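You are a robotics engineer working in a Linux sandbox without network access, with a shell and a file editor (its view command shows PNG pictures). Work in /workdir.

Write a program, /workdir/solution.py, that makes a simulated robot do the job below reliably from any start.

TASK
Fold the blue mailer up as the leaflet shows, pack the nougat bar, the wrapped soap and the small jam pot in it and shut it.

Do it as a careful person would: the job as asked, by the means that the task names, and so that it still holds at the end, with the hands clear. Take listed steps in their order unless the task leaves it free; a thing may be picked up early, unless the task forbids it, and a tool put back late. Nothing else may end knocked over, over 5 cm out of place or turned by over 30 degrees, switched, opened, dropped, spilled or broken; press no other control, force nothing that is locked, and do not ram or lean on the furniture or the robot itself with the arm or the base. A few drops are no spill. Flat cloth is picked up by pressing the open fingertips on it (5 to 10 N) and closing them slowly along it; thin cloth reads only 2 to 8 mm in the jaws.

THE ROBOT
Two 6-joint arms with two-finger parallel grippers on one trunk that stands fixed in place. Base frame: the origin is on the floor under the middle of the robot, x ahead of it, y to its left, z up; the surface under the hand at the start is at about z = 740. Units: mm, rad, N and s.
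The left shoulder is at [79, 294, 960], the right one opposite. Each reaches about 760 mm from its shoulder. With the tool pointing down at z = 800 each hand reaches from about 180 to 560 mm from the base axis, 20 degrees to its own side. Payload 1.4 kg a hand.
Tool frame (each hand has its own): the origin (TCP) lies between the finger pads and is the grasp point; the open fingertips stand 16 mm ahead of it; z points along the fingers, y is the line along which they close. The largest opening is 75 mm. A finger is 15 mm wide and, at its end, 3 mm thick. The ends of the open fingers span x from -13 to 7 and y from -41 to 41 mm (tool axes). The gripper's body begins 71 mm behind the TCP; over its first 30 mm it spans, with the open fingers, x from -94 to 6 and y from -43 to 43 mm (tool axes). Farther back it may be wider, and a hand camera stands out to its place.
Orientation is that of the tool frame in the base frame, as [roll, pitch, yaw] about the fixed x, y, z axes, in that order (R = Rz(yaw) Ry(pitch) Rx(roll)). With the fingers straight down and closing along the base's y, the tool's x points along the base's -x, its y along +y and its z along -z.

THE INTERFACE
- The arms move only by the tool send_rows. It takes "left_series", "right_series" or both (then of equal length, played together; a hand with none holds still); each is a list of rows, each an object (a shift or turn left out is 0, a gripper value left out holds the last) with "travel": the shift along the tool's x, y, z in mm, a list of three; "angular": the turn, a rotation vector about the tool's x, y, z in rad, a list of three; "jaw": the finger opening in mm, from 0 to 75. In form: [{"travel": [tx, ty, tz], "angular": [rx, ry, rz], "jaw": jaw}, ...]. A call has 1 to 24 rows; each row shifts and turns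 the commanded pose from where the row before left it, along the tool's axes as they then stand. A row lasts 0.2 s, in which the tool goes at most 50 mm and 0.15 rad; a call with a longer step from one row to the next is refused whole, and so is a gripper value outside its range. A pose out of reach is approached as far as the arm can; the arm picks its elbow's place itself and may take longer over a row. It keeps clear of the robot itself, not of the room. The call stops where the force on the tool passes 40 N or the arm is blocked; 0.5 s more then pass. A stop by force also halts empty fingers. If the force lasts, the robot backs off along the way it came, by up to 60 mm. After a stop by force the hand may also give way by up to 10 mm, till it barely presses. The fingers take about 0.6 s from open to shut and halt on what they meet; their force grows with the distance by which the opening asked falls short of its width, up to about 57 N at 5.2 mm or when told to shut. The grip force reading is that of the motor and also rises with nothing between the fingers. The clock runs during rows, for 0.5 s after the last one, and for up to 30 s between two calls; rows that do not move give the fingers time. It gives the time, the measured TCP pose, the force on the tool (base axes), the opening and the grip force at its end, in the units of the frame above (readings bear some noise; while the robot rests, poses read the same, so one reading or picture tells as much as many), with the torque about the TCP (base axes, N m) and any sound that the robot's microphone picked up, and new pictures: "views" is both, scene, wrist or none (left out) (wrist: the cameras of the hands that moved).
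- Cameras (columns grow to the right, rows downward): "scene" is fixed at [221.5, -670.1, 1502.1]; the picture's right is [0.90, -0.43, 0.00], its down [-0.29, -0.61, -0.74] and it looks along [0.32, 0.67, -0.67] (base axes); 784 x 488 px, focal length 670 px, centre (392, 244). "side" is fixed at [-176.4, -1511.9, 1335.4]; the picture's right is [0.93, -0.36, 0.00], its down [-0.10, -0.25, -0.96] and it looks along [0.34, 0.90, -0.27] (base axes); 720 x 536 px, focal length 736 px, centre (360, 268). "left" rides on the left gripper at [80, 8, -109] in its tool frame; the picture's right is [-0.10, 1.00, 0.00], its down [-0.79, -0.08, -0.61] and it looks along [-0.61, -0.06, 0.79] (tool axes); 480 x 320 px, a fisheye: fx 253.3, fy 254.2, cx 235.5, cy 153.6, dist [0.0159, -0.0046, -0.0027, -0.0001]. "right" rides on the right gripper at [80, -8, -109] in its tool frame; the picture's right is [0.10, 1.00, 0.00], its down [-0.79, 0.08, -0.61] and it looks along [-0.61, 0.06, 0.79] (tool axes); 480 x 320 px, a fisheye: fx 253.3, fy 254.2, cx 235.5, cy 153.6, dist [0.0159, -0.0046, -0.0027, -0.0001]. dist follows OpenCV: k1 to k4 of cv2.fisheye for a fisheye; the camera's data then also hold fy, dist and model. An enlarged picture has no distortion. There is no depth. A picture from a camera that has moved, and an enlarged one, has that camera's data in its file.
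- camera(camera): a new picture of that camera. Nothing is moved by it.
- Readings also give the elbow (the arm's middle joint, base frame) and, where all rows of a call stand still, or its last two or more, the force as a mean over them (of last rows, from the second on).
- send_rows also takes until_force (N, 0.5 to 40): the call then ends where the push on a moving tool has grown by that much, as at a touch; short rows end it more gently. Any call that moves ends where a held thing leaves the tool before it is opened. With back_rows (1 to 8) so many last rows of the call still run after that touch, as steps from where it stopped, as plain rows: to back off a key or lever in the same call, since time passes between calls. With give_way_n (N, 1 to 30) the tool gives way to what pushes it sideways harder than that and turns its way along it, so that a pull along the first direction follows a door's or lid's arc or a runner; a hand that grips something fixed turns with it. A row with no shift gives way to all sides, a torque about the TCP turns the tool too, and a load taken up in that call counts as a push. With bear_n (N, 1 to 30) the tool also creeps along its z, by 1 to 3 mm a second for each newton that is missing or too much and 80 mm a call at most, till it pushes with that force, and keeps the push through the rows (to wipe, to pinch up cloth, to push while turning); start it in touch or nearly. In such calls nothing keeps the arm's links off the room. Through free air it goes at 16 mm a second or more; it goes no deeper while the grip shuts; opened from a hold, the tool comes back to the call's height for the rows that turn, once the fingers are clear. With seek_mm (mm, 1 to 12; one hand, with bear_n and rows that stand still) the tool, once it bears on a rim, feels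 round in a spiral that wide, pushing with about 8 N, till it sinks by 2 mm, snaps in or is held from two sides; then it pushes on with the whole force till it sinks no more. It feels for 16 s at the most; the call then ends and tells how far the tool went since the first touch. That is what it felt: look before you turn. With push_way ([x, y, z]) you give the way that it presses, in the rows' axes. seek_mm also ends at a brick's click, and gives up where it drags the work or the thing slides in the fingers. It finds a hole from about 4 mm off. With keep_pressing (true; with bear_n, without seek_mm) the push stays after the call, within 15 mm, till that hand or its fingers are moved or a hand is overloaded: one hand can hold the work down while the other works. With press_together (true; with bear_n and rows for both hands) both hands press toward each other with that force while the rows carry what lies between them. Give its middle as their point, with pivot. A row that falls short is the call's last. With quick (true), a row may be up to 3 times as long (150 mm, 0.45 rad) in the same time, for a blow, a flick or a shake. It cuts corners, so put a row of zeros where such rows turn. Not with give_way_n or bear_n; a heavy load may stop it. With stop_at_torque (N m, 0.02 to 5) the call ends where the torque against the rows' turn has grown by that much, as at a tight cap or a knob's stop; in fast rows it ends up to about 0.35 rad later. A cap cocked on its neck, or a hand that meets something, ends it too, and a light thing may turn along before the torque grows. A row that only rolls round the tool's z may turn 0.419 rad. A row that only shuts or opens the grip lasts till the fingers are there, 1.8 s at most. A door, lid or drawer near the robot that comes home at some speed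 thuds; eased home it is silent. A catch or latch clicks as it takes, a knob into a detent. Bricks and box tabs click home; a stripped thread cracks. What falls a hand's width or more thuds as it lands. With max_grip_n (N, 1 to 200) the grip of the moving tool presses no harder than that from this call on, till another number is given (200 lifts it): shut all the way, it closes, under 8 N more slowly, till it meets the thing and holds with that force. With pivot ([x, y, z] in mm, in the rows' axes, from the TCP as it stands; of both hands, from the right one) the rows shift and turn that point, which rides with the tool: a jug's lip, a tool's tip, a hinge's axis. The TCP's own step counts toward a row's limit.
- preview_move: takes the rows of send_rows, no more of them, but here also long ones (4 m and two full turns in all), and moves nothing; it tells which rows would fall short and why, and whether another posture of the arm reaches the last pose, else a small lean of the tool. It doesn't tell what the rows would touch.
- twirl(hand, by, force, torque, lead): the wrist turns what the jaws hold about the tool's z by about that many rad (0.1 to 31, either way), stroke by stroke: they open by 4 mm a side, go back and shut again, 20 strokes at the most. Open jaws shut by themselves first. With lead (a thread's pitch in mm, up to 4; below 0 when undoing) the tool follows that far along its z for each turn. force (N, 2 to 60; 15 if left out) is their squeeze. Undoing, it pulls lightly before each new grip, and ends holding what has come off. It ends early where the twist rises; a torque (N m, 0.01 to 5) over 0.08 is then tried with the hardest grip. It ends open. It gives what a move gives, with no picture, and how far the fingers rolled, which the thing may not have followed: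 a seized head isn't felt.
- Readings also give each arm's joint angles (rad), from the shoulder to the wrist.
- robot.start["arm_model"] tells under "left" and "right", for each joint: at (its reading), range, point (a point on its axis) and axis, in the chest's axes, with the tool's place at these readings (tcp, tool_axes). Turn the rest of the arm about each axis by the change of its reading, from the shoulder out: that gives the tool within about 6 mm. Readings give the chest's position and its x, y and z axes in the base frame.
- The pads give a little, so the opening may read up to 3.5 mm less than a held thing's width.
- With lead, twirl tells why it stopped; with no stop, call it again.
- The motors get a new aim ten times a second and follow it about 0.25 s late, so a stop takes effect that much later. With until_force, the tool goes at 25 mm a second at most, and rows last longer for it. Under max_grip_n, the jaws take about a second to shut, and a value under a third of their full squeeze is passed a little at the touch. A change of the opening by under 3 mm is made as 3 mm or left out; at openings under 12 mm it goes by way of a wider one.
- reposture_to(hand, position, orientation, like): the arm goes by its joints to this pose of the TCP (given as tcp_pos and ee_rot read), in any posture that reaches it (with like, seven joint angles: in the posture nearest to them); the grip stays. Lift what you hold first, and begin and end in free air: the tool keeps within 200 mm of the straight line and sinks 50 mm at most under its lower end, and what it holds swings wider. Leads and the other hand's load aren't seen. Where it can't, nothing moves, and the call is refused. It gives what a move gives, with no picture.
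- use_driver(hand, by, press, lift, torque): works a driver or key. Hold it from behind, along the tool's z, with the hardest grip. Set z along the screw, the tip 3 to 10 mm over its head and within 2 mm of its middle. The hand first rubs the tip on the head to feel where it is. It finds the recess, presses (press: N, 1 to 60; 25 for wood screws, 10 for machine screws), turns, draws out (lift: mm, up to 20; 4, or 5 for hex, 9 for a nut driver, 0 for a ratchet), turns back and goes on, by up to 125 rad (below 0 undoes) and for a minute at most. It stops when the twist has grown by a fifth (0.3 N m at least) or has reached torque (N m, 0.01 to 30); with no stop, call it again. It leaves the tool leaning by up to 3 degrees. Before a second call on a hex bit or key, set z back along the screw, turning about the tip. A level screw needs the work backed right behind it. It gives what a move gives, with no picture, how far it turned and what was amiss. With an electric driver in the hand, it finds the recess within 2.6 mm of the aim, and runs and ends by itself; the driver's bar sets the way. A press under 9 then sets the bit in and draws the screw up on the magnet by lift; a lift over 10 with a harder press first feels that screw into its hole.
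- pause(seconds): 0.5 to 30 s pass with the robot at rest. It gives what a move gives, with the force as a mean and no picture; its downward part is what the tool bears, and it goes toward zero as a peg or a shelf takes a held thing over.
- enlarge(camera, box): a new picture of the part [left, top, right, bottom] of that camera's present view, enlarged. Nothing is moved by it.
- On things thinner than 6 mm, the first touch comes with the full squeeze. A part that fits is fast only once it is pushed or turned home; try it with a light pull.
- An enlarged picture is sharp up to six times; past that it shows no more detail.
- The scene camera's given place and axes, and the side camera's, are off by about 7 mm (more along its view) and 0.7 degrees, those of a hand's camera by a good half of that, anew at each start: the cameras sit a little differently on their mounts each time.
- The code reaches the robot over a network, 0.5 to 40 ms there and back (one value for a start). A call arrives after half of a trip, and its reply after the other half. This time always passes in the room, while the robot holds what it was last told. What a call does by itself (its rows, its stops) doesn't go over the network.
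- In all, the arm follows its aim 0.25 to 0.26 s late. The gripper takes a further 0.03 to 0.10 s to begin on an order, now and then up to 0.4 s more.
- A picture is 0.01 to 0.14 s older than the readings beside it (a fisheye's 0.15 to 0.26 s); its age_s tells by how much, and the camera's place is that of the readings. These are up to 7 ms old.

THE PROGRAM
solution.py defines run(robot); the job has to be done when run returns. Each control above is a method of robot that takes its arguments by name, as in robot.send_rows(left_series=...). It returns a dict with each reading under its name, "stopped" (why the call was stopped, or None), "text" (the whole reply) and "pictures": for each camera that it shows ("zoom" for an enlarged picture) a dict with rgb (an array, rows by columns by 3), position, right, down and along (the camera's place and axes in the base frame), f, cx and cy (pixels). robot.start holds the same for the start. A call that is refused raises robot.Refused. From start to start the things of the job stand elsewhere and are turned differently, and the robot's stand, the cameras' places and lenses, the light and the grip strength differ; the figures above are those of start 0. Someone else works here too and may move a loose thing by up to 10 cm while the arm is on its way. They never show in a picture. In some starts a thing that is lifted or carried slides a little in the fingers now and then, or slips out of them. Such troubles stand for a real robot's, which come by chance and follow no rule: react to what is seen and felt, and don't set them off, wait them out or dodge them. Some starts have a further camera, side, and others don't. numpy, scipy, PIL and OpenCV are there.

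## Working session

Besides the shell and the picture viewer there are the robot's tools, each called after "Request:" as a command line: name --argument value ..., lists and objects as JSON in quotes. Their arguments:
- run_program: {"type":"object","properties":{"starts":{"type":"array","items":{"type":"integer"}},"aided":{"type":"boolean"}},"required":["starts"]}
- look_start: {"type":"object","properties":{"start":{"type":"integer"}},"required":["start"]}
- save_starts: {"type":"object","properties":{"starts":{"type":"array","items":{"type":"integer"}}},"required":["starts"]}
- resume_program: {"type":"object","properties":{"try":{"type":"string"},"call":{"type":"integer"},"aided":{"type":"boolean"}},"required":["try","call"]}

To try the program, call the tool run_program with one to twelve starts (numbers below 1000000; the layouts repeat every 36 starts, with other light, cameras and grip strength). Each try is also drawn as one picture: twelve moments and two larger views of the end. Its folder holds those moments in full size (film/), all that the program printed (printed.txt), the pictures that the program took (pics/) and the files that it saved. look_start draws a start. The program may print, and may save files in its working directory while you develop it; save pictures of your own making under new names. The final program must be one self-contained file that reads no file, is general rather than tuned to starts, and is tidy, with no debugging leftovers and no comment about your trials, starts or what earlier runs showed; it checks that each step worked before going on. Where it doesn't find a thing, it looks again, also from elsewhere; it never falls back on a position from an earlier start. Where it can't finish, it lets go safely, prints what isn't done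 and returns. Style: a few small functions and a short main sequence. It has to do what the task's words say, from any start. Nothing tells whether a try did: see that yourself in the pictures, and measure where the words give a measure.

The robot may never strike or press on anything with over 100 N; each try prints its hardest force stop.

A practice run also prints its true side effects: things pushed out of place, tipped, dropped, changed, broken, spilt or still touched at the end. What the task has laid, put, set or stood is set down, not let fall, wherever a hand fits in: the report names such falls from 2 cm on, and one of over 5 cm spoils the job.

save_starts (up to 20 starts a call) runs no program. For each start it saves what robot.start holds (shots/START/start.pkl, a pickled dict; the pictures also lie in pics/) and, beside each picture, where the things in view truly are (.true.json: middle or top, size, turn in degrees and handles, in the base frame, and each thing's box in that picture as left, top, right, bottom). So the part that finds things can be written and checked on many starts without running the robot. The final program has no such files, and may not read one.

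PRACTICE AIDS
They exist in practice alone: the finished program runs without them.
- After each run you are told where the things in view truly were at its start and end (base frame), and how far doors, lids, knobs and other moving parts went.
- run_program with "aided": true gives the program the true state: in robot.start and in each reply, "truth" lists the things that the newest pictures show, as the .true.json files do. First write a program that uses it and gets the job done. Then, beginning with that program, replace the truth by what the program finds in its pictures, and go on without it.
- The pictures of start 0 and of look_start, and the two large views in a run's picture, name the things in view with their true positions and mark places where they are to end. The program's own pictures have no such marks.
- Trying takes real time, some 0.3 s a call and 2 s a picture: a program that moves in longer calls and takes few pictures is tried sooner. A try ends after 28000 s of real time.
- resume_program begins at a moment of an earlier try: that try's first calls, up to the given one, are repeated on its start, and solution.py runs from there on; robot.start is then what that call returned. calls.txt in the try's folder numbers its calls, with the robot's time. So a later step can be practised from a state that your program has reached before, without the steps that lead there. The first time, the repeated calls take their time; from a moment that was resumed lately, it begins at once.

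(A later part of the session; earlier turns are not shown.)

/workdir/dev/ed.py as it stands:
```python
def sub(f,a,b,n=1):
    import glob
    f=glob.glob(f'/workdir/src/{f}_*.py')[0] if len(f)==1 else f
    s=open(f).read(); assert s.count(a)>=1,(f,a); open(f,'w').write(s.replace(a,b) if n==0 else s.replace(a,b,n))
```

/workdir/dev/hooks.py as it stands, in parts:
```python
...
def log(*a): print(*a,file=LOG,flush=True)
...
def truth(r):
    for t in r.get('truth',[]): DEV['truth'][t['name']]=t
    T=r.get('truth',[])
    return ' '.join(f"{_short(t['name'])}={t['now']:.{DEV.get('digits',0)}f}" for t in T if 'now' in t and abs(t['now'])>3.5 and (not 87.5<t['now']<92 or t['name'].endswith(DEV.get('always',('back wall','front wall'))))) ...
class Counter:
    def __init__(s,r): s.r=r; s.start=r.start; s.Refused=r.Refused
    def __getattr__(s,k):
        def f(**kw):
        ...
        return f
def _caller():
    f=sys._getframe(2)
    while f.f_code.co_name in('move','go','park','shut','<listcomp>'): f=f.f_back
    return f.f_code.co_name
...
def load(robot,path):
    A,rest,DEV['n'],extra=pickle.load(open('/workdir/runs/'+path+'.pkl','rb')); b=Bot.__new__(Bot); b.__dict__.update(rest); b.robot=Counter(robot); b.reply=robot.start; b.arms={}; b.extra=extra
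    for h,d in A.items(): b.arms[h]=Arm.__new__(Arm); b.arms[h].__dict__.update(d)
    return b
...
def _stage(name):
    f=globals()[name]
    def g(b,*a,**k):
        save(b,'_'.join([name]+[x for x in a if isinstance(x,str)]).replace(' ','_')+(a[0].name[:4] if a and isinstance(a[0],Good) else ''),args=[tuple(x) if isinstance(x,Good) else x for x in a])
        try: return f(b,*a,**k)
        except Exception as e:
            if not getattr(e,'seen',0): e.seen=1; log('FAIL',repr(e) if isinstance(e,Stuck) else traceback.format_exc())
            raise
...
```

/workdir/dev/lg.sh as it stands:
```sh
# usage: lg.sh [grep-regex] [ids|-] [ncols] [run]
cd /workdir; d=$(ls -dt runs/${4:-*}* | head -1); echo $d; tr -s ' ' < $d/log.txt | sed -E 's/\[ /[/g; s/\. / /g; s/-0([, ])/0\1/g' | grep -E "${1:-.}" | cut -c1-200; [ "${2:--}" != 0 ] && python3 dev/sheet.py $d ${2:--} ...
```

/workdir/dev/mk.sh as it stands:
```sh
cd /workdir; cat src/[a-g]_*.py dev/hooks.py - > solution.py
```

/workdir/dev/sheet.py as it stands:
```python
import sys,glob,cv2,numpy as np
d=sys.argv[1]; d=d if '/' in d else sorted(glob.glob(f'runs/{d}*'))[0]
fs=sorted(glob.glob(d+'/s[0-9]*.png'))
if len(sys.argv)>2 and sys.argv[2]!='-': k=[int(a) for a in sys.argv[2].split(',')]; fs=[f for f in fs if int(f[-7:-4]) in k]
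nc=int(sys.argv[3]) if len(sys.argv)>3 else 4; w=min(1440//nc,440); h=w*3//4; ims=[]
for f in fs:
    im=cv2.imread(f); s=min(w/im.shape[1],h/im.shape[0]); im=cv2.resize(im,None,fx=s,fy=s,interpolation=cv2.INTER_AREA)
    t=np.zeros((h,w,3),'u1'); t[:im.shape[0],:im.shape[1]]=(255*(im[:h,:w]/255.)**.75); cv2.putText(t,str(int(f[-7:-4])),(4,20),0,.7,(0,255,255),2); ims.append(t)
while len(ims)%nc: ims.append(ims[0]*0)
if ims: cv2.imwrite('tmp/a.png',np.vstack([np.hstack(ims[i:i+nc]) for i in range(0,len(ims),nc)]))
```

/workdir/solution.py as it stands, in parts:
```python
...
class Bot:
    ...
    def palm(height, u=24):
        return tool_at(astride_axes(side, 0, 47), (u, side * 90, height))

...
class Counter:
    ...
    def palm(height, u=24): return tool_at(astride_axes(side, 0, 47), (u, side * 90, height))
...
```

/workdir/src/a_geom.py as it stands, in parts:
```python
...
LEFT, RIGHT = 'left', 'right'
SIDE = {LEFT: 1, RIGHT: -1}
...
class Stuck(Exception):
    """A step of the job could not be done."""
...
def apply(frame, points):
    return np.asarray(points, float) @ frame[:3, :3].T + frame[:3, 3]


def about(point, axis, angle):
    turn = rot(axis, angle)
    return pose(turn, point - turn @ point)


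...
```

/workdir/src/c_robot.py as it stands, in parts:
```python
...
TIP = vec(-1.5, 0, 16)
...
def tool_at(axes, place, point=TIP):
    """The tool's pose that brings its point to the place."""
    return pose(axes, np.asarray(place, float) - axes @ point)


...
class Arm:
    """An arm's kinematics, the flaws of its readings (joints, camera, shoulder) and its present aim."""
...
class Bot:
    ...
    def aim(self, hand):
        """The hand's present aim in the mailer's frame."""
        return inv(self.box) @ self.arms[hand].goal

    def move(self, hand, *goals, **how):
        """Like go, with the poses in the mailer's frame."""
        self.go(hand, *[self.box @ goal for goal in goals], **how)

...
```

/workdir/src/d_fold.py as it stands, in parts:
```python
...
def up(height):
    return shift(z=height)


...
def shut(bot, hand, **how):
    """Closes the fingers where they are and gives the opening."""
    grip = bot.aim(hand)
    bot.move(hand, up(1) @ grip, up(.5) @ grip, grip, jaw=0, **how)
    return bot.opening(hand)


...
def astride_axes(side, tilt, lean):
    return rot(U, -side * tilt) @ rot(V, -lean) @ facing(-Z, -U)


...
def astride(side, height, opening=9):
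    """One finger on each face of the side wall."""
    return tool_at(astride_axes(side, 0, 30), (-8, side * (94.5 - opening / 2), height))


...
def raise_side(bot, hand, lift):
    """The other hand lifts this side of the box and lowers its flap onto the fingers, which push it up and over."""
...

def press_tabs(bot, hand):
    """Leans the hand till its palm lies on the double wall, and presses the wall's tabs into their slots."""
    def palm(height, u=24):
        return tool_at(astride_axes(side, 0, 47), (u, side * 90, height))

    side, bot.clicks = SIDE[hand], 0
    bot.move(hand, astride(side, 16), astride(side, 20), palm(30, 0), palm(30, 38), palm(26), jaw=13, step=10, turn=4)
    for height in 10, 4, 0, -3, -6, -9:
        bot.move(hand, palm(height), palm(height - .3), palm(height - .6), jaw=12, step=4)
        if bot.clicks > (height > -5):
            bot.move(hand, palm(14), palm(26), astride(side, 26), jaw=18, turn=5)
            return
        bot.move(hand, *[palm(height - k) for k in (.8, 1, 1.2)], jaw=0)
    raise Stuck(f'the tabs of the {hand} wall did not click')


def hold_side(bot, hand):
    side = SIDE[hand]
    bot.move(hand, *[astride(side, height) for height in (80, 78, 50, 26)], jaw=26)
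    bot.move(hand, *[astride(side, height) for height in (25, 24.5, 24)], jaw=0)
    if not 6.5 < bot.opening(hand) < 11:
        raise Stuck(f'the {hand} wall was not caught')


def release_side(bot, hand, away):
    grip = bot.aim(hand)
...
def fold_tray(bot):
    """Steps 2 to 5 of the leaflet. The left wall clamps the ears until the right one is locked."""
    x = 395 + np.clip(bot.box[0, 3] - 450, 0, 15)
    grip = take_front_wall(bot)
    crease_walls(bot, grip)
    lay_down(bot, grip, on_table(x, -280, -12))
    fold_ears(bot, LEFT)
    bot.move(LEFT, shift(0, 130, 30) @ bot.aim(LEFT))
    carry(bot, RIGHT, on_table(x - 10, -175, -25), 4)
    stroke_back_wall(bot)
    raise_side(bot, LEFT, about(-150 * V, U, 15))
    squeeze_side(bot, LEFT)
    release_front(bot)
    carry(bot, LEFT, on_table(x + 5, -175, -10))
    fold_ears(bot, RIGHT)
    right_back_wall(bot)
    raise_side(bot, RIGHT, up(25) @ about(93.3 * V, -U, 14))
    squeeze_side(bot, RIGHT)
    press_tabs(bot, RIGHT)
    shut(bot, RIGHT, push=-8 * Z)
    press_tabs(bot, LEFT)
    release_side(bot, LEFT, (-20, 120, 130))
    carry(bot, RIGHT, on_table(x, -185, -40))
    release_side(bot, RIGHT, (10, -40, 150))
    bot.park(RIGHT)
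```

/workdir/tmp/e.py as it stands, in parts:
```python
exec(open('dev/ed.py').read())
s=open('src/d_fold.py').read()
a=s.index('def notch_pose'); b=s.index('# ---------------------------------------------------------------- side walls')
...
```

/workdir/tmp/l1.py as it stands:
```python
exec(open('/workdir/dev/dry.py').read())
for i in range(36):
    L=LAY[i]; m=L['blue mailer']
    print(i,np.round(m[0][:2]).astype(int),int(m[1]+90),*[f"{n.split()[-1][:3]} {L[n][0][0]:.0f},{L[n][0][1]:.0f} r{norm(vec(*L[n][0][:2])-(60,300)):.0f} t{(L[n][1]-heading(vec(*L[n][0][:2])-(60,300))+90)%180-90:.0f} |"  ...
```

```bash
cd /workdir
ls -dt runs/073* ; sh dev/lg.sh . 0 4 073; for k in 6 9 10 17 21 24 27 35; do echo $k; grep -E "SAVED press_tabs|FAIL" runs/072_start$k/log.txt; done; tail -25 solution.py
```

```text
runs/073_start24
runs/073_start24
213 l 325 run to 24,90,26 e -3,1,-3 F 1,-2,-1 w 11.5 | liw=120.8 low=90.4 riw=98.4 rwt=82.0 lwt=55.9 fw=88.4 [419,-181,1] y-13 t0
214 l 327 run to 24,90,2 e 1,2,10 F -10,6,17 w 11.5 | low=90.2 liw=109.3 riw=98.4 rwt=82.0 lwt=69.2 fw=88.4 [418,-181,1] y-13 t0
215 l 329 run to 24,90,1 e 1,2,11 F -7,3,19 w 9.4 | low=90.0 liw=104.9 riw=98.4 rwt=82.0 lwt=75.3 fw=87.8 [418,-181,0] y-13 t0
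g 6 8.0
216 l 330 run to 24,90,0 e 1,2,11 F -9,4,19 w 9.8 | low=89.9 liw=101.4 riw=98.4 rwt=82.0 lwt=78.9 fw=87.8 [418,-181,0] y-13 t0
g 6 8.5
 TEXT 217 heard: click, click
217 l 332 run to 24,90,-1 e 1,2,12 F -9,5,22 w 9.8 | low=90.1 liw=100.1 riw=98.4 rwt=82.1 lwt=80.3 fw=88.5 [418,-181,1] y-13 t0
g 10 8.6
6
SAVED press_tabs_right at call 211
FAIL Blocked('the right hand met something')
9
SAVED press_tabs_right at call 216
SAVED press_tabs_left at call 220
FAIL Stuck('the tabs of the left wall did not click')
10
SAVED press_tabs_right at call 206
SAVED press_tabs_left at call 210
FAIL Blocked('the left hand met something')
17
SAVED press_tabs_right at call 206
SAVED press_tabs_left at call 210
FAIL Stuck('the tabs of the left wall did not click')
21
SAVED press_tabs_right at call 207
SAVED press_tabs_left at call 211
FAIL Stuck('the tabs of the left wall did not click')
24
SAVED press_tabs_right at call 208
SAVED press_tabs_left at call 212
FAIL Stuck('the tabs of the left wall did not click')
27
SAVED press_tabs_right at call 213
SAVED press_tabs_left at call 217
35
SAVED press_tabs_right at call 189
FAIL Blocked('the right hand met something')
    globals()[name]=g
for _n in('take_front_wall','crease_walls','lay_down','fold_ears','stroke_back_wall','right_back_wall','raise_side','press_tabs','pack_goods','pack','shut_mailer','fold_tuck','lower_lid'):
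    if _n in globals(): _stage(_n)
def _things(): return ' '.join(f"{t['name'].split()[-1]}[{t['centre'][0]:.0f},{t['centre'][1]:.0f},{t['centre'][2]-740:.0f}]y{t.get('yaw',0):.0f}t{t.get('tilt',0)}" for t in DEV['last'].get('truth',[]) if t['name'] in('nougat bar','wrapped soap','small jam pot'))
_fg=find_good
def find_good(sight,good,middles):
    r=_fg(sight,good,middles); log('  GOOD',good.name,f'{r[0]:.2f}',None if r[1] is None else (r[1][:2,3].round(0),round(heading(r[1][:,0]))),'|',_things()); return r
_let_go=let_go
def let_go(b):
    log('END',_things()); snap(b,'scene',190); snap(b); _let_go(b)
_run=run
def whole(robot):
    try: _run(Counter(robot))
    except Exception: log('CRASH',traceback.format_exc())
def run(robot):
    bot=load(robot,'072_start24/press_tabs_left'); hand=LEFT; side=1; DEV['digits']=1; DEV['always']=('left outer wall','front wall')
    def palm(height, u=24): return tool_at(astride_axes(side, 0, 47), (u, side * 90, height))
    try:
        bot.clicks=0
        bot.move(hand, astride(side, 16), astride(side, 20), palm(30, 0), palm(30, 38), palm(26), jaw=13, step=10, turn=4)
        bot.move(hand, palm(3), palm(2.7), palm(2.4), jaw=12, step=4)
        for h,g in (2,6),(1,6),(0,10),(-1,4),(-2,14),(-3,3),(-4,30),(-5,10),(-6,3):
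            bot.move(hand, *[palm(h - k) for k in (.2,.4,.6,.8,1)], jaw=0, max_grip_n=g); log('g',g,bot.reply['left_gripper_force'])
            if bot.clicks>1: break
    except Exception as e: log(repr(e))
```

```bash
cd /workdir && for k in 6 35 27; do echo == $k; sh dev/lg.sh 'squeeze_side|press_tabs|TEXT|FAIL' 0 4 072_start$k | tail -22; done
```

```text
== 6
runs/072_start6
 TEXT 154 stopped in row 6 (left hand): the held thing left the tool; the commanded pose is now the measured one
 TEXT 155 stopped in row 1 (left hand): the held thing left the tool; the commanded pose is now the measured one
157 l 238 squeeze_side to -8,90,13 e 7,0,4 F 8,-4,0 w 8.5 | liw=123 lwt=56 fw=91 bw=79 [376,-177,3] y-26 t3
158 l 239 squeeze_side to -8,90,15 e 7,1,2 F 3,-1,0 w 8.5 | liw=123 lwt=57 fw=91 bw=80 [376,-176,3] y-25 t3
 TEXT 201 right hand out of reach, approached as far as the arm can: row 4 (row 4: the arm would meet the robot's body; short by 22.0 mm and 0.0 rad)
 TEXT 208 stopped in row 6 (right hand): the held thing left the tool; the commanded pose is now the measured one
210 r 312 squeeze_side to -8,-90,13 e 3,5,1 F 3,3,-1 w 11.2 | liw=119 riw=108 lwt=61 rwt=70 fw=91 [384,-175,0] y-10 t0
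211 r 314 squeeze_side to -8,-90,15 e 3,3,0 F 1,0,-4 w 8.5 | liw=119 riw=110 lwt=60 rwt=70 fw=91 [383,-177,1] y-10 t0
SAVED press_tabs_right at call 211
212 r 317 press_tabs to 24,-90,26 e 1,2,2 F 1,1,2 w 12.6 | liw=120 riw=109 rwt=69 lwt=60 [383,-178,0] y-10 t0
213 r 318 press_tabs to 24,-90,9 e 3,2,4 F -12,-4,19 w 12.9 | riw=109 liw=120 rwt=69 lwt=60 fw=90 [384,-178,0] y-10 t0
214 r 320 press_tabs to 24,-90,9 e 4,2,5 F -6,0,18 w 8.5 | riw=111 liw=120 rwt=70 lwt=60 fw=90 [384,-178,0] y-10 t0
215 r 321 press_tabs to 24,-90,3 e 9,3,12 F -12,-4,24 w 12.9 | liw=119 riw=110 rwt=69 lwt=60 bw=87 [387,-177,0] y-9 t0
216 r 323 press_tabs to 24,-90,3 e 10,3,13 F -7,-1,21 w 8.5 | liw=120 riw=109 rwt=71 lwt=60 bw=87 [387,-177,0] y-9 t0
217 r 324 press_tabs to 24,-90,-1 e 14,4,17 F -15,-5,30 w 12.2 | liw=119 riw=110 rwt=69 lwt=60 [389,-177,0] y-8 t0
218 r 325 press_tabs to 24,-90,-1 e 16,5,18 F -17,-2,29 w 8.5 | liw=119 riw=110 rwt=70 lwt=60 [390,-177,0] y-8 t0
219 r 326 press_tabs to 24,-90,-4 e 17,5,19 F -14,-3,30 w 11.9 | liw=119 riw=109 rwt=70 lwt=60 [391,-177,0] y-8 t0
 TEXT 220 stopped in row 1 (right hand): the force on the tool passed its limit at 42 N (the readings are from after the stop); the commanded pose is now the me
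220 r 327 press_tabs to 45,-84,20 e 0,0,0 F -2,-1,8 w 8.5 | liw=119 riw=109 rwt=71 lwt=60 [393,-177,1] y-8 t0
FAIL Blocked('the right hand met something')
== 35
runs/072_start35
145 l 226 squeeze_side to -8,90,13 e 10,-3,7 F 4,-2,6 w 15.5 | liw=121 lwt=48 fw=90 bw=76 [394,-178,1] y-27 t0
146 l 227 squeeze_side to -8,90,15 e 9,-1,6 F 3,0,5 w 8.5 | liw=125 lwt=54 fw=90 bw=76 [394,-178,1] y-27 t0
 TEXT 186 stopped in row 6 (right hand): the held thing left the tool; the commanded pose is now the measured one
188 r 289 squeeze_side to -8,-90,13 e 2,2,1 F -3,-1,1 w 10.7 | liw=119 riw=100 lwt=60 rwt=79 fw=89 [407,-179,1] y-10 t1
 TEXT 189 heard: click, click
189 r 290 squeeze_side to -8,-90,14 e 2,1,-1 F 0,1,0 w 8.7 | liw=119 riw=100 lwt=60 rwt=80 fw=89 [407,-180,1] y-10 t0
SAVED press_tabs_right at call 189
190 r 293 press_tabs to 24,-90,26 e 2,1,2 F 3,0,-1 w 12.6 | liw=119 riw=99 rwt=80 lwt=60 [407,-180,1] y-10 t0
191 r 295 press_tabs to 24,-90,9 e 0,1,1 F -1,-1,4 w 12.8 | liw=120 riw=99 lwt=60 rwt=80 fw=89 [407,-180,1] y-10 t0
192 r 296 press_tabs to 24,-90,9 e 0,1,1 F 0,0,5 w 8.5 | liw=120 riw=99 lwt=60 rwt=82 fw=89 [406,-180,0] y-11 t0
193 r 298 press_tabs to 24,-90,3 e 4,1,6 F -10,-3,20 w 11.7 | liw=120 lwt=60 fw=89 [408,-180,0] y-10 t0
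194 r 299 press_tabs to 24,-90,3 e 4,1,6 F -10,-3,24 w 8.5 | liw=120 lwt=60 fw=89 [408,-180,0] y-10 t0
195 r 300 press_tabs to 24,-90,-1 e 8,2,11 F -13,-2,25 w 11.7 | liw=119 lwt=60 bw=86 [409,-179,0] y-9 t0
196 r 302 press_tabs to 24,-90,-1 e 9,2,11 F -16,-5,30 w 8.7 | liw=119 lwt=60 rwt=92 bw=86 [409,-179,0] y-9 t0
 TEXT 197 stopped in row 2 (right hand): the force on the tool passed its limit at 40 N (the readings are from after the stop); the commanded pose is now the me
197 r 302 press_tabs to 36,-87,13 e 0,0,0 F 0,1,1 w 11.6 | liw=119 riw=87 lwt=60 rwt=92 bw=86 [411,-180,1] y-9 t0
FAIL Blocked('the right hand met something')
== 27
runs/072_start27
 TEXT 89 stopped in row 2 (right hand): the force on the tool passed its limit at 40 N (the readings are from after the stop); the commanded pose is now the me
160 l 243 squeeze_side to -8,90,13 e 11,-6,9 F 5,-3,3 w 11.8 | liw=125 lwt=49 fw=89 bw=76 [385,-183,0] y-27 t0
161 l 244 squeeze_side to -8,90,15 e 10,-4,7 F -8,3,5 w 8.3 | liw=124 lwt=54 fw=90 bw=76 [385,-183,0] y-27 t0
 TEXT 210 stopped in row 6 (right hand): the held thing left the tool; the commanded pose is now the measured one
212 r 315 squeeze_side to -8,-90,13 e 5,1,1 F 0,0,2 w 10.6 | riw=109 liw=120 lwt=60 rwt=70 fw=89 [400,-179,1] y-10 t0
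213 r 316 squeeze_side to -8,-90,15 e 3,1,1 F 6,3,-4 w 8.6 | riw=105 liw=119 lwt=60 rwt=76 fw=89 [400,-179,1] y-10 t0
SAVED press_tabs_right at call 213
214 r 320 press_tabs to 24,-90,26 e 0,1,1 F 3,1,-1 w 12.5 | liw=120 riw=102 rwt=77 lwt=60 [400,-179,1] y-10 t0
 TEXT 215 heard: click, click
215 r 322 press_tabs to 24,-90,9 e -1,1,1 F -4,-3,9 w 12.5 | liw=120 riw=98 lwt=60 rwt=81 fw=89 [400,-179,0] y-10 t0
216 r 323 press_tabs to -8,-90,26 e -1,-1,0 F -2,1,-2 w 17.6 | liw=120 riw=97 rwt=82 lwt=60 fw=89 [400,-179,0] y-10 t0
SAVED press_tabs_left at call 217
218 l 328 press_tabs to 24,90,26 e 2,-2,1 F 4,-3,0 w 13.4 | liw=122 riw=98 lwt=52 rwt=82 [402,-182,0] y-11 t0
219 l 330 press_tabs to 24,90,9 e 4,-1,7 F -4,4,7 w 11.5 | liw=120 riw=98 rwt=82 lwt=57 fw=89 [402,-182,0] y-11 t0
220 l 331 press_tabs to 24,90,9 e 4,0,7 F -1,2,7 w 8.3 | liw=120 riw=98 rwt=82 lwt=59 fw=89 [402,-182,0] y-11 t0
221 l 333 press_tabs to 24,90,3 e 6,0,11 F -4,2,12 w 12.8 | liw=102 riw=98 rwt=82 lwt=77 bw=88 [402,-183,0] y-11 t0
 TEXT 222 heard: click, click
222 l 334 press_tabs to 24,90,3 e 6,1,11 F -4,1,13 w 8.6 | liw=100 riw=98 rwt=82 lwt=80 fw=89 [402,-183,0] y-12 t0
223 l 335 press_tabs to 24,90,-1 e 7,-1,14 F -4,4,16 w 11.8 | liw=100 riw=98 rwt=82 lwt=80 fw=89 [402,-184,0] y-12 t0
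224 l 337 press_tabs to -8,90,26 e 1,0,1 F -5,3,1 w 17.9 | liw=99 riw=98 lwt=80 rwt=82 fw=89 [402,-184,0] y-12 t0
```

```bash
cd /workdir && python3 - <<'E'
exec(open('dev/ed.py').read())
s=open('src/d_fold.py').read()
a=s.index('def press_tabs'); b=s.index('def hold_side')
s=s[:a]+'''def press_tabs(bot, hand):
    """Leans the hand till its palm lies on the double wall and sinks with a light grip till both tabs have clicked."""
    def palm(height, u=24):
        return tool_at(astride_axes(side, 0, 47), (u, side * 90, height))

    def sink(step, lowest, most, **how):
        while bot.clicks < 2 and apply(bot.aim(hand), TIP)[2] > lowest and bot.reply[hand + '_contact_force'][2] < most:
            bot.move(hand, *[up(-step * k / 5) @ bot.aim(hand) for k in range(1, 6)], **how)

    side = SIDE[hand]
    if bot.clicks >= 2:
        return
    bot.move(hand, astride(side, 16), astride(side, 20), palm(30, 0), palm(30, 38), palm(26), jaw=13, step=10, turn=4)
    for grip in 6, 10, 4:
        if bot.clicks < 2:
            bot.move(hand, palm(14), jaw=12, step=4, max_grip_n=200)
            sink(4, 3, 14)
            sink(1.2, -9, 27, jaw=0, max_grip_n=grip)
            bot.move(hand, palm(14), palm(20), palm(26), jaw=14, max_grip_n=200)
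    if not bot.clicks:
        raise Stuck(f'the tabs of the {hand} wall did not click')
    bot.move(hand, astride(side, 26), jaw=18, turn=5)


'''+s[b:]
s=s.replace('''    raise_side(bot, RIGHT, up(25) @ about(93.3 * V, -U, 14))
''','''    left_clicks, bot.clicks = bot.clicks, 0
    raise_side(bot, RIGHT, up(25) @ about(93.3 * V, -U, 14))
''').replace('''    shut(bot, RIGHT, push=-8 * Z)
    press_tabs''','''    shut(bot, RIGHT, push=-8 * Z)
    bot.clicks = left_clicks
    press_tabs''')
open('src/d_fold.py','w').write(s)
E
cat > tmp/t1.txt <<'E'
def run(robot):
    import glob,os
    DEV['digits']=0; DEV['always']=('front wall',)
    clock=robot.start['clock']
    # choose the saved state by the clock and the pose
    best=None
    for p in glob.glob('/workdir/runs/072_start*/press_tabs_*.pkl'):
        A=pickle.load(open(p,'rb'))[0]
        d=sum(norm(A[h]['sent'][:3,3]-np.array(robot.start[h+'_tcp_pos']))+1000*norm(A[h]['mount']-Arm(robot.start,h).mount if 0 else 0) for h in SIDE)
        n=pickle.load(open(p,'rb'))[2]
        if best is None or d<best[0]: best=(d,p)
E
sh dev/mk.sh <<'E'
def run(robot):
    bot=load(robot,'072_start6/press_tabs_right'); DEV['always']=('front wall',)
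    try:
        bot.clicks=0
        press_tabs(bot, RIGHT)
        shut(bot, RIGHT, push=-8 * Z)
        bot.clicks=0
        press_tabs(bot, LEFT)
    except Exception as e: log(repr(e))
E
sed -i 's/^def _caller():/def _caller():/; s/in(.move.,.go.,.park.,.shut.,.<listcomp>.)/in("move","go","park","shut","sink","<listcomp>")/' dev/hooks.py; grep -n "co_name in" dev/hooks.py
```

```text
24:    while f.f_code.co_name in("move","go","park","shut","sink","<listcomp>"): f=f.f_back
```

Request:
resume_program --try "072_start6" --call 211 --aided true

```text
start 6: the program ran to its end; ended at 357 s after 27 calls; force stops 0; side effects: gift mailer right side is still touched; gift mailer right inner is still touched; picture: runs/074_start6/film.png
truly, at the start (base frame, mm): blue mailer middle [442.0, -148.0, 741.0], turned -97.0 degrees; nougat bar middle [647.0, 109.0, 748.0], turned 25.0 degrees; blue mailer inside top [446.0, -148.0, 743.0], turned -97.0 degrees; wrapped soap middle [545.0, 145.0, 750.0], turned 156.0 degrees; small jam pot middle [462.0, 127.0, 755.0], turned -52.0 degrees; blue mailer front wall middle [356.0, -137.0, 741.0], turned to -0.0 degrees (shut 90.0, open 0.0); blue mailer right front ear middle [343.0, -251.0, 741.0], turned to -0.0 degrees (shut 90.0, open 0.0); blue mailer left front ear middle [372.0, -23.0, 741.0], turned to -0.0 degrees (shut 90.0, open 0.0); blue mailer right outer wall middle [426.0, -271.0, 741.0], turned to -0.0 degrees (shut 90.0, open 0.0); blue mailer left outer wall middle [458.0, -25.0, 741.0], turned to -0.0 degrees (shut 90.0, open 0.0); blue mailer right wall top middle [422.0, -304.0, 741.0], turned to 0.0 degrees (shut 90.0, open 0.0); blue mailer left wall top middle [462.0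, 9.0, 741.0], turned to -0.0 degrees (shut 90.0, open 0.0); blue mailer right inner wall middle [418.0, -337.0, 741.0], turned to 0.0 degrees (shut 90.0, open 0.0); blue mailer back wall middle [529.0, -159.0, 741.0], turned to -0.0 degrees (shut 90.0, open 0.0); blue mailer left inner wall middle [466.0, 42.0, 741.0], turned to 0.0 degrees (shut 90.0, open 0.0); blue mailer right back ear middle [513.0, -272.0, 741.0], turned to 0.0 degrees (shut 90.0, open 0.0)
truly, at the end (base frame, mm): blue mailer middle [387.0, -184.0, 742.0], turned -103.0 degrees; nougat bar middle [647.0, 109.0, 748.0], turned 25.0 degrees; blue mailer inside top [391.0, -185.0, 743.0], turned -103.0 degrees; wrapped soap middle [545.0, 145.0, 750.0], turned 156.0 degrees; small jam pot middle [462.0, 127.0, 755.0], turned -52.0 degrees; blue mailer left front ear middle [376.0, -89.0, 771.0], turned to 89.5 degrees (shut 90.0, open 0.0); blue mailer right front ear middle [337.0, -265.0, 771.0], turned to 89.5 degrees (shut 90.0, open 0.0); blue mailer right inner wall middle [368.0, -269.0, 773.0], turned to 94.7 degrees (shut 90.0, open 0.0); blue mailer right outer wall middle [367.0, -275.0, 772.0], turned to 89.9 degrees (shut 90.0, open 0.0); blue mailer left inner wall middle [406.0, -100.0, 774.0], turned to 98.7 degrees (shut 90.0, open 0.0); blue mailer left outer wall middle [408.0, -93.0, 772.0], turned to 89.6 degrees (shut 90.0, open 0.0); blue mailer right wall top middle [368.0, -272.0, 803.0], turned to 85.8 degrees (shut 90.0, open 0.0); blue mailer left wall top middle [407.0, -96.0, 803.0], turned to 80.5 degrees (shut 90.0, open 0.0); blue mailer right back ear middle [399.0, -279.0, 771.0], turned to 89.5 degrees (shut 90.0, open 0.0); blue mailer left back ear middle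 [438.0, -103.0, 771.0], turned to 89.5 degrees (shut 90.0, open 0.0); blue mailer front wall middle [332.0, -172.0, 772.0], turned to 90.2 degrees (shut 90.0, open 0.0)
truly, parts that move: blue mailer front wall turns from 90 (shut) to 0 (open) degrees: -0 at the start, -0 to 138.5 on the way, 90.2 at the end; blue mailer right front ear turns from 90 (shut) to 0 (open) degrees: -0 at the start, -3.4 to 172 on the way, 89.5 at the end; blue mailer left front ear turns from 90 (shut) to 0 (open) degrees: -0 at the start, -3.4 to 167 on the way, 89.5 at the end; blue mailer right outer wall turns from 90 (shut) to 0 (open) degrees: -0 at the start, -1.3 to 90.4 on the way, 89.9 at the end; blue mailer left outer wall turns from 90 (shut) to 0 (open) degrees: -0 at the start, -5 to 90.5 on the way, 89.6 at the end; blue mailer right wall top turns from 90 (shut) to 0 (open) degrees: 0 at the start, 0 to 98.9 on the way, 85.8 at the end; blue mailer left wall top turns from 90 (shut) to 0 (open) degrees: -0 at the start, -0.7 to 80.5 on the way, 80.5 at the end; blue mailer right inner wall turns from 90 (shut) to 0 (open) degrees: 0 at the start, 0 to 110.1 on the way, 94.7 at the end
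```

```bash
cd /workdir && sh dev/lg.sh . 0
```

```text
runs/074_start6
SAVED press_tabs_right at call 211
212 r 317 press_tabs to 24,-90,26 e 1,2,2 F 2,1,1 w 12.6 | liw=120 riw=109 rwt=69 lwt=60 [383,-178,0] y-10 t0
213 r 318 press_tabs to 24,-90,14 e 0,2,0 F 0,0,2 w 12.6 | riw=109 liw=120 rwt=69 lwt=60 fw=90 [383,-178,0] y-10 t0
214 r 320 sink to 24,-90,10 e 2,1,3 F -7,-2,16 w 12.6 | riw=109 liw=120 rwt=70 lwt=60 fw=90 [384,-178,0] y-10 t0
215 r 321 sink to 24,-90,9 e 2,3,5 F -8,-3,18 w 10.2 | riw=110 liw=120 rwt=69 lwt=60 fw=90 [384,-178,0] y-10 t0
216 r 323 sink to 24,-90,8 e 3,3,6 F -8,-4,21 w 10.2 | riw=110 liw=120 rwt=69 lwt=60 fw=90 [384,-178,0] y-10 t0
217 r 324 sink to 24,-90,6 e 8,4,8 F -15,-4,29 w 10.2 | riw=110 liw=120 rwt=69 lwt=60 bw=87 [386,-177,0] y-9 t0
218 r 325 press_tabs to 24,-90,26 e 0,1,-1 F 0,0,-4 w 14.3 | riw=110 liw=120 rwt=69 lwt=60 [386,-177,1] y-9 t0
219 r 327 press_tabs to 24,-90,14 e 2,3,2 F -2,0,3 w 11.6 | riw=110 liw=120 rwt=69 lwt=60 fw=90 [386,-177,0] y-9 t0
220 r 328 sink to 24,-90,10 e 3,3,3 F -8,-3,19 w 11.6 | riw=109 liw=120 rwt=69 lwt=60 fw=90 [386,-177,0] y-9 t0
221 r 330 sink to 24,-90,9 e 4,3,5 F -3,2,12 w 9.2 | riw=105 liw=120 rwt=75 lwt=60 fw=90 [386,-177,0] y-9 t0
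222 r 332 sink to 24,-90,8 e 4,3,5 F -9,3,13 w 9.2 | riw=100 liw=120 rwt=80 lwt=60 fw=90 [386,-177,0] y-9 t0
 TEXT 223 heard: click, click
223 r 333 sink to 24,-90,6 e 5,3,6 F -13,1,27 w 9.2 | riw=97 liw=120 rwt=84 lwt=60 fw=90 [386,-177,0] y-9 t0
224 r 334 press_tabs to 24,-90,26 e -2,0,-1 F 1,0,-6 w 14.3 | riw=94 liw=120 rwt=85 lwt=60 [385,-178,1] y-10 t0
225 r 336 press_tabs to -8,-90,26 e -1,-2,0 F 0,1,-1 w 18.4 | liw=120 riw=94 rwt=85 lwt=60 fw=90 [385,-178,1] y-10 t0
226 r 337 run to -8,-90,26 e -3,0,-1 F 1,2,10 w 8.8 | liw=120 riw=95 rwt=86 lwt=60 fw=90 [383,-179,1] y-10 t0
SAVED press_tabs_left at call 226
227 l 340 press_tabs to 24,90,26 e 1,-2,0 F 3,-4,0 w 12.6 | liw=122 riw=95 lwt=52 rwt=86 fw=90 [388,-183,0] y-13 t0
228 l 342 press_tabs to 24,90,14 e 4,1,6 F -3,2,5 w 10.2 | liw=121 riw=95 lwt=57 rwt=86 fw=90 [387,-183,0] y-13 t0
229 l 344 sink to 24,90,10 e 3,0,6 F 1,-1,6 w 11.9 | liw=118 riw=95 rwt=86 lwt=58 fw=90 [387,-183,0] y-13 t0
230 l 345 sink to 24,90,6 e 4,0,9 F -5,3,12 w 12.2 | liw=113 riw=95 rwt=86 lwt=64 fw=90 [387,-183,0] y-13 t0
231 l 347 sink to 24,90,2 e 4,1,12 F -8,5,16 w 12.2 | liw=108 riw=95 rwt=86 lwt=69 fw=90 [387,-183,0] y-13 t0
232 l 348 sink to 24,90,1 e 5,1,13 F -5,3,19 w 8.8 | liw=110 riw=95 rwt=86 lwt=70 fw=90 [388,-184,0] y-13 t0
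233 l 350 sink to 24,90,0 e 5,1,14 F -7,4,21 w 8.8 | liw=109 riw=95 rwt=86 lwt=71 fw=90 [388,-184,0] y-13 t0
234 l 351 sink to 24,90,-2 e 5,1,15 F -10,7,22 w 9.2 | liw=104 riw=95 rwt=86 lwt=76 fw=90 [388,-184,0] y-13 t0
235 l 353 sink to 24,90,-3 e 5,1,16 F -9,6,23 w 9.2 | liw=101 riw=95 rwt=86 lwt=79 fw=90 [388,-184,0] y-13 t0
 TEXT 236 heard: click, click
236 l 354 sink to 24,90,-4 e 5,1,17 F -7,1,25 w 9.2 | liw=100 riw=95 rwt=86 lwt=80 fw=90 [388,-184,1] y-13 t0
237 l 356 press_tabs to 24,90,26 e 0,1,-2 F -1,0,-1 w 13.9 | liw=99 riw=95 lwt=80 rwt=86 fw=90 [387,-184,1] y-13 t0
238 l 357 press_tabs to -8,90,26 e 0,2,1 F -3,3,1 w 18.0 | riw=95 liw=99 rwt=86 lwt=80 fw=90 [387,-184,1] y-13 t0
```

```bash
cd /workdir && python3 - <<'E'
exec(open('dev/ed.py').read())
sub('d','for grip in 6, 10, 4:','for grip in 9, 6, 13:')
sub('dev/hooks.py',"""    for t in r.get('truth',[]): DEV['truth'][t['name']]=t
""","""    for t in r.get('truth',[]):
        DEV['truth'][t['name']]=t
        if t['name'] in('nougat bar','wrapped soap','small jam pot') and not DEV.get('packing'):
            o=DEV.setdefault('at',{}).setdefault(t['name'],t['centre'])
            if norm(np.subtract(o,t['centre']))>3: log('   MOVED',DEV['n'],t['name'],o,t['centre']); DEV['at'][t['name']]=t['centre']
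""")
sub('dev/hooks.py',"""    def g(b,*a,**k):
""","""    def g(b,*a,**k):
        if name.startswith(('pack','shut','fold_tuck','lower')): DEV['packing']=1
""")
E
sh dev/mk.sh <<'E'
run=whole
E
python3 tmp/l1.py 2>/dev/null | head -40
```

```text
0 [ 346 -114] -19 bar 480,195 r433 t-4 | soa 369,214 r321 t-70 | pot 298,192 r261 t-28 |
1 [ 357 -116] 0 bar 606,113 r577 t-58 | soa 484,109 r465 t1 | pot 332,160 r306 t-70 |
2 [ 333 -110] 1 bar 518,203 r468 t-59 | soa 417,172 r379 t2 | pot 238,189 r210 t73 |
3 [ 326 -225] 9 bar 386,136 r365 t-55 | soa 327,90 r340 t-47 | pot 241,167 r225 t-66 |
4 [ 441 -288] -25 bar 515,36 r526 t16 | soa 416,-19 r478 t59 | pot 340,20 r396 t-31 |
5 [ 448 -145] 14 bar 642,175 r595 t-16 | soa 467,172 r427 t-72 | pot 606,101 r581 t-70 |
6 [ 442 -148] -7 bar 647,109 r617 t43 | soa 545,145 r509 t-6 | pot 462,127 r438 t-29 |
7 [ 463 -234] -8 bar 375,46 r405 t54 | soa 508,44 r516 t-36 | pot 357,123 r346 t42 |
8 [ 456 -181] -5 bar 486,140 r455 t-43 | soa 684,50 r672 t-22 | pot 680,146 r639 t50 |
9 [ 318 -105] -38 bar 407,189 r364 t-38 | soa 219,210 r183 t56 | pot 326,184 r290 t-57 |
10 [ 474 -308] -27 bar 711,-30 r730 t-53 | soa 497,14 r522 t-81 | pot 417,-14 r475 t-10 |
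11 [ 442 -174] -11 bar 494,120 r470 t90 | soa 675,66 r658 t-63 | pot 560,26 r570 t32 |
12 [ 382 -133] 5 bar 709,197 r657 t32 | soa 549,117 r522 t-30 | pot 385,209 r337 t-54 |
13 [ 434 -195] -11 bar 609,118 r578 t5 | soa 506,79 r498 t-76 | pot 393,58 r412 t-41 |
14 [340 -13] 5 bar 656,179 r608 t-13 | soa 426,208 r377 t-82 | pot 552,200 r502 t-63 |
15 [ 395 -182] -15 bar 430,151 r399 t56 | soa 596,156 r555 t34 | pot 519,116 r495 t-52 |
16 [425 -99] -29 bar 448,190 r403 t22 | soa 566,181 r520 t23 | pot 300,142 r287 t15 |
17 [ 449 -270] -27 bar 525,37 r534 t-21 | soa 680,-16 r696 t81 | pot 420,53 r437 t2 |
18 [ 336 -187] 20 bar 547,151 r509 t36 | soa 360,107 r357 t22 | pot 275,160 r257 t-26 |
19 [ 381 -303] 19 bar 452,-13 r502 t-52 | soa 354,19 r407 t77 | pot 553,20 r567 t30 |
20 [ 453 -168] 16 bar 361,110 r356 t4 | soa 556,84 r541 t61 | pot 401,185 r360 t-82 |
21 [ 482 -168] 31 bar 624,104 r597 t28 | soa 482,64 r484 t-59 | pot 396,137 r373 t1 |
22 [ 390 -164] 33 bar 546,125 r517 t-38 | soa 418,125 r398 t48 | pot 300,171 r272 t-87 |
23 [476 -27] -33 bar 618,273 r559 t-70 | soa 621,179 r574 t81 | pot 426,239 r371 t39 |
24 [ 468 -321] 19 bar 713,8 r715 t-44 | soa 512,6 r539 t67 | pot 486,124 r461 t-41 |
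25 [378 -53] 18 bar 436,246 r380 t43 | soa 343,228 r292 t16 | pot 263,235 r213 t-69 |
26 [ 363 -165] 0 bar 685,118 r651 t15 | soa 355,151 r330 t10 | pot 492,150 r457 t-43 |
27 [ 424 -146] 50 bar 572,187 r524 t-20 | soa 340,123 r331 t41 | pot 447,122 r426 t31 |
28 [ 446 -189] 17 bar 519,48 r524 t-46 | soa 701,28 r696 t-33 | pot 445,53 r457 t35 |
29 [ 480 -230] 7 bar 700,3 r706 t26 | soa 390,33 r424 t9 | pot 517,113 r494 t-6 |
30 [ 416 -180] 18 bar 581,104 r557 t-36 | soa 493,86 r483 t41 | pot 389,103 r383 t-43 |
31 [ 470 -162] 25 bar 624,239 r567 t-2 | soa 580,126 r548 t-39 | pot 476,186 r431 t20 |
32 [ 352 -162] -12 bar 567,146 r530 t-33 | soa 366,173 r331 t71 | pot 274,244 r221 t63 |
33 [ 352 -233] -22 bar 465,32 r486 t53 | soa 586,8 r602 t74 | pot 321,22 r381 t78 |
34 [ 350 -266] 13 bar 335,14 r397 t42 | soa 580,0 r600 t-52 | pot 492,96 r478 t-22 |
35 [ 425 -181] -11 bar 761,147 r718 t-51 | soa 453,91 r445 t46 | pot 591,83 r574 t20 |
```

Request:
run_program --starts '[44,46,47,48,50,52,55,58,59,60,65,71]' --aided true

```text
start 44: the program ran to its end; ended at 321 s after 226 calls; force stops 0; side effects: none; picture: runs/075_start44/film.png
truly, at the start (base frame, mm): blue mailer middle [456.0, -181.0, 741.0], turned -95.0 degrees; nougat bar middle [486.0, 140.0, 748.0], turned 116.0 degrees; blue mailer inside top [460.0, -181.0, 743.0], turned -95.0 degrees; wrapped soap middle [684.0, 50.0, 750.0], turned 136.0 degrees; small jam pot middle [680.0, 146.0, 755.0], turned -144.0 degrees; blue mailer front wall middle [369.0, -173.0, 741.0], turned to 0.0 degrees (shut 90.0, open 0.0); blue mailer left front ear middle [381.0, -58.0, 741.0], turned to -0.0 degrees (shut 90.0, open 0.0); blue mailer right front ear middle [359.0, -287.0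, 741.0], turned to -0.0 degrees (shut 90.0, open 0.0); blue mailer left outer wall middle [468.0, -58.0, 741.0], turned to -0.0 degrees (shut 90.0, open 0.0); blue mailer left wall top middle [471.0, -24.0, 741.0], turned to 0.0 degrees (shut 90.0, open 0.0); blue mailer left inner wall middle [474.0, 9.0, 741.0], turned to 0.0 degrees (shut 90.0, open 0.0); blue mailer right outer wall middle [444.0, -304.0, 741.0], turned to -0.0 degrees (shut 90.0, open 0.0); blue mailer right wall top middle [441.0, -338.0, 741.0], turned to 0.0 degrees (shut 90.0, open 0.0); blue mailer back wall middle [542.0, -189.0, 741.0], turned to -0.0 degrees (shut 90.0, open 0.0); blue mailer left back ear middle [552.0, -75.0, 741.0], turned to 0.0 degrees (shut 90.0, open 0.0); blue mailer right inner wall middle [437.0, -371.0, 741.0], turned to 0.0 degrees (shut 90.0, open 0.0)
truly, at the end (base frame, mm): blue mailer middle [300.0, -77.0, 795.0], turned -119.0 degrees; nougat bar middle [486.0, 140.0, 748.0], turned 116.0 degrees; blue mailer inside top [303.0, -79.0, 792.0], turned -119.0 degrees; wrapped soap middle [684.0, 50.0, 750.0], turned 136.0 degrees; small jam pot middle [680.0, 146.0, 755.0], turned -144.0 degrees; blue mailer right inner wall middle [211.0, -246.0, 796.0], turned to 1.1 degrees (shut 90.0, open 0.0); blue mailer right front ear middle [274.0, -166.0, 853.0], turned to 88.0 degrees (shut 90.0, open 0.0); blue mailer right wall top middle [226.0, -216.0, 795.0], turned to 1.0 degrees (shut 90.0, open 0.0); blue mailer right outer wall middle [241.0, -186.0, 795.0], turned to 1.1 degrees (shut 90.0, open 0.0); blue mailer right lid wing middle [369.0, -234.0, 742.0], turned to 1.4 degrees (shut 90.0, open 0.0); blue mailer right back ear middle [298.0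, -180.0, 767.0], turned to 88.0 degrees (shut 90.0, open 0.0); blue mailer front wall middle [302.0, -78.0, 871.0], turned to 61.1 degrees (shut 90.0, open 0.0); blue mailer lid middle [418.0, -142.0, 742.0], turned to -0.5 degrees (shut 90.0, open 0.0); blue mailer tuck flap middle [490.0, -181.0, 742.0], turned to 0.3 degrees (shut 90.0, open 0.0); blue mailer back wall middle [343.0, -101.0, 742.0], turned to 71.3 degrees (shut 90.0, open 0.0); blue mailer left front ear middle [362.0, -6.0, 853.0], turned to 84.2 degrees (shut 90.0, open 0.0)
truly, parts that move: blue mailer front wall turns from 90 (shut) to 0 (open) degrees: 0 at the start, 0 to 138.2 on the way, 61.1 at the end; blue mailer left front ear turns from 90 (shut) to 0 (open) degrees: -0 at the start, -2.7 to 166.8 on the way, 84.2 at the end; blue mailer right front ear turns from 90 (shut) to 0 (open) degrees: -0 at the start, -2.7 to 172 on the way, 88 at the end; blue mailer left outer wall turns from 90 (shut) to 0 (open) degrees: -0 at the start, -7.4 to 90.5 on the way, 83.6 at the end; blue mailer left wall top turns from 90 (shut) to 0 (open) degrees: 0 at the start, -1.9 to 60.4 on the way, 34.3 at the end; blue mailer left inner wall turns from 90 (shut) to 0 (open) degrees: 0 at the start, -1.3 to 123.8 on the way, 82.8 at the end; blue mailer right outer wall turns from 90 (shut) to 0 (open) degrees: -0 at the start, -1.1 to 2.6 on the way, 1.1 at the end; blue mailer right wall top turns from 90 (shut) to 0 (open) degrees: 0 at the start, 0 to 7.3 on the way, 1 at the end
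Stopped: the back wall would not stay upright. Not done: folding it, packing the goods, shutting the lid

start 46: the program ran to its end; ended at 820 s after 597 calls; force stops 0; side effects: none; picture: runs/075_start46/film.png
truly, at the start (base frame, mm): blue mailer middle [474.0, -308.0, 741.0], turned -117.0 degrees; nougat bar middle [711.0, -30.0, 748.0], turned 100.0 degrees; blue mailer inside top [478.0, -310.0, 743.0], turned -117.0 degrees; wrapped soap middle [497.0, 14.0, 750.0], turned 66.0 degrees; small jam pot middle [417.0, -14.0, 755.0], turned -51.0 degrees; blue mailer front wall middle [397.0, -269.0, 741.0], turned to 0.0 degrees (shut 90.0, open 0.0); blue mailer right front ear middle [346.0, -372.0, 741.0], turned to -0.0 degrees (shut 90.0, open 0.0); blue mailer left front ear middle [449.0, -167.0, 741.0], turned to -0.0 degrees (shut 90.0, open 0.0); blue mailer right outer wall middle [418.0, -419.0, 741.0], turned to -0.0 degrees (shut 90.0, open 0.0); blue mailer right wall top middle [403.0, -449.0, 741.0], turned to 0.0 degrees (shut 90.0, open 0.0); blue mailer right inner wall middle [388.0, -479.0, 741.0], turned to 0.0 degrees (shut 90.0, open 0.0); blue mailer left outer wall middle [530.0, -198.0, 741.0], turned to -0.0 degrees (shut 90.0, open 0.0); blue mailer left wall top middle [545.0, -167.0, 741.0], turned to 0.0 degrees (shut 90.0, open 0.0); blue mailer back wall middle [552.0, -348.0, 741.0], turned to -0.0 degrees (shut 90.0, open 0.0); blue mailer right back ear middle [499.0, -450.0, 741.0], turned to 0.0 degrees (shut 90.0, open 0.0); blue mailer left inner wall middle [560.0, -138.0, 741.0], turned to 0.0 degrees (shut 90.0, open 0.0)
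truly, at the end (base frame, mm): blue mailer middle [391.0, -183.0, 741.0], turned -128.0 degrees; nougat bar middle [773.0, 19.0, 748.0], turned 93.0 degrees; blue mailer inside top [395.0, -185.0, 743.0], turned -128.0 degrees; wrapped soap middle [422.0, -150.0, 753.0], turned 142.0 degrees; small jam pot middle [363.0, -218.0, 758.0], turned -15.0 degrees; blue mailer right lid wing middle [372.0, -301.0, 858.0], turned to 0.0 degrees (shut 90.0, open 0.0); blue mailer right wall top middle [336.0, -254.0, 803.0], turned to 80.5 degrees (shut 90.0, open 0.0); blue mailer tuck flap middle [437.0, -219.0, 939.0], turned to 1.3 degrees (shut 90.0, open 0.0); blue mailer right outer wall middle [334.0, -256.0, 772.0], turned to 89.6 degrees (shut 90.0, open 0.0); blue mailer right inner wall middle [338.0, -251.0, 774.0], turned to 98.8 degrees (shut 90.0, open 0.0); blue mailer lid middle [437.0, -218.0, 857.0], turned to 0.1 degrees (shut 90.0, open 0.0); blue mailer back wall middle [436.0, -218.0, 772.0], turned to 89.2 degrees (shut 90.0, open 0.0); blue mailer front wall middle [347.0, -147.0, 772.0], turned to 89.2 degrees (shut 90.0, open 0.0); blue mailer left lid wing middle [502.0, -136.0, 858.0], turned to 0.0 degrees (shut 90.0, open 0.0); blue mailer left wall top middle [447.0, -112.0, 803.0], turned to 80.0 degrees (shut 90.0, open 0.0); blue mailer left inner wall middle [445.0, -115.0, 774.0], turned to 99.2 degrees (shut 90.0, open 0.0)
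truly, parts that move: blue mailer front wall turns from 90 (shut) to 0 (open) degrees: 0 at the start, 0 to 138.4 on the way, 89.2 at the end; blue mailer right front ear turns from 90 (shut) to 0 (open) degrees: -0 at the start, -2.9 to 172 on the way, 89.5 at the end; blue mailer left front ear turns from 90 (shut) to 0 (open) degrees: -0 at the start, -2.9 to 165 on the way, 89.5 at the end; blue mailer right outer wall turns from 90 (shut) to 0 (open) degrees: -0 at the start, -6.4 to 90.4 on the way, 89.6 at the end; blue mailer right wall top turns from 90 (shut) to 0 (open) degrees: 0 at the start, -0.2 to 99.1 on the way, 80.5 at the end; blue mailer right inner wall turns from 90 (shut) to 0 (open) degrees: 0 at the start, -0.1 to 108.3 on the way, 98.8 at the end; blue mailer left outer wall turns from 90 (shut) to 0 (open) degrees: -0 at the start, -6.5 to 90.5 on the way, 89.6 at the end; blue mailer left wall top turns from 90 (shut) to 0 (open) degrees: 0 at the start, -1.5 to 80.3 on the way, 80 at the end
Stopped: not packed: nougat bar. Not done: packing the goods, shutting the lid

start 47: the program ran to its end; ended at 264 s after 203 calls; force stops 1, the hardest at 40 N; side effects: none; picture: runs/075_start47/film.png
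truly, at the start (base frame, mm): blue mailer middle [442.0, -174.0, 741.0], turned -101.0 degrees; nougat bar middle [494.0, 120.0, 748.0], turned 67.0 degrees; blue mailer inside top [446.0, -175.0, 743.0], turned -101.0 degrees; wrapped soap middle [675.0, 66.0, 750.0], turned 96.0 degrees; small jam pot middle [560.0, 26.0, 755.0], turned -177.0 degrees; blue mailer front wall middle [357.0, -158.0, 741.0], turned to 0.0 degrees (shut 90.0, open 0.0); blue mailer right front ear middle [336.0, -272.0, 741.0], turned to -0.0 degrees (shut 90.0, open 0.0); blue mailer left front ear middle [379.0, -46.0, 741.0], turned to -0.0 degrees (shut 90.0, open 0.0); blue mailer right outer wall middle [419.0, -296.0, 741.0], turned to -0.0 degrees (shut 90.0, open 0.0); blue mailer left outer wall middle [465.0, -53.0, 741.0], turned to -0.0 degrees (shut 90.0, open 0.0); blue mailer right wall top middle [413.0, -330.0, 741.0], turned to 0.0 degrees (shut 90.0, open 0.0); blue mailer left wall top middle [471.0, -19.0, 741.0], turned to 0.0 degrees (shut 90.0, open 0.0); blue mailer right inner wall middle [406.0, -362.0, 741.0], turned to 0.0 degrees (shut 90.0, open 0.0); blue mailer back wall middle [528.0, -191.0, 741.0], turned to -0.0 degrees (shut 90.0, open 0.0); blue mailer left inner wall middle [477.0, 13.0, 741.0], turned to 0.0 degrees (shut 90.0, open 0.0); blue mailer right back ear middle [505.0, -303.0, 741.0], turned to 0.0 degrees (shut 90.0, open 0.0)
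truly, at the end (base frame, mm): blue mailer middle [471.0, -180.0, 742.0], turned -98.0 degrees; nougat bar middle [494.0, 120.0, 748.0], turned 67.0 degrees; blue mailer inside top [475.0, -181.0, 743.0], turned -98.0 degrees; wrapped soap middle [675.0, 66.0, 750.0], turned 96.0 degrees; small jam pot middle [573.0, 25.0, 755.0], turned -175.0 degrees; blue mailer right front ear middle [371.0, -283.0, 747.0], turned to 0.0 degrees (shut 90.0, open 0.0); blue mailer right inner wall middle [445.0, -370.0, 742.0], turned to -0.0 degrees (shut 90.0, open 0.0); blue mailer right wall top middle [450.0, -337.0, 742.0], turned to -0.0 degrees (shut 90.0, open 0.0); blue mailer right outer wall middle [454.0, -303.0, 742.0], turned to 0.2 degrees (shut 90.0, open 0.0); blue mailer front wall middle [386.0, -169.0, 747.0], turned to 11.8 degrees (shut 90.0, open 0.0); blue mailer right back ear middle [540.0, -306.0, 742.0], turned to 0.0 degrees (shut 90.0, open 0.0); blue mailer back wall middle [558.0, -192.0, 742.0], turned to -0.4 degrees (shut 90.0, open 0.0); blue mailer right lid wing middle [629.0, -307.0, 742.0], turned to 0.0 degrees (shut 90.0, open 0.0); blue mailer left front ear middle [402.0, -55.0, 747.0], turned to 0.0 degrees (shut 90.0, open 0.0); blue mailer left outer wall middle [488.0, -57.0, 742.0], turned to 0.2 degrees (shut 90.0, open 0.0); blue mailer lid middle [642.0, -204.0, 742.0], turned to -0.2 degrees (shut 90.0, open 0.0)
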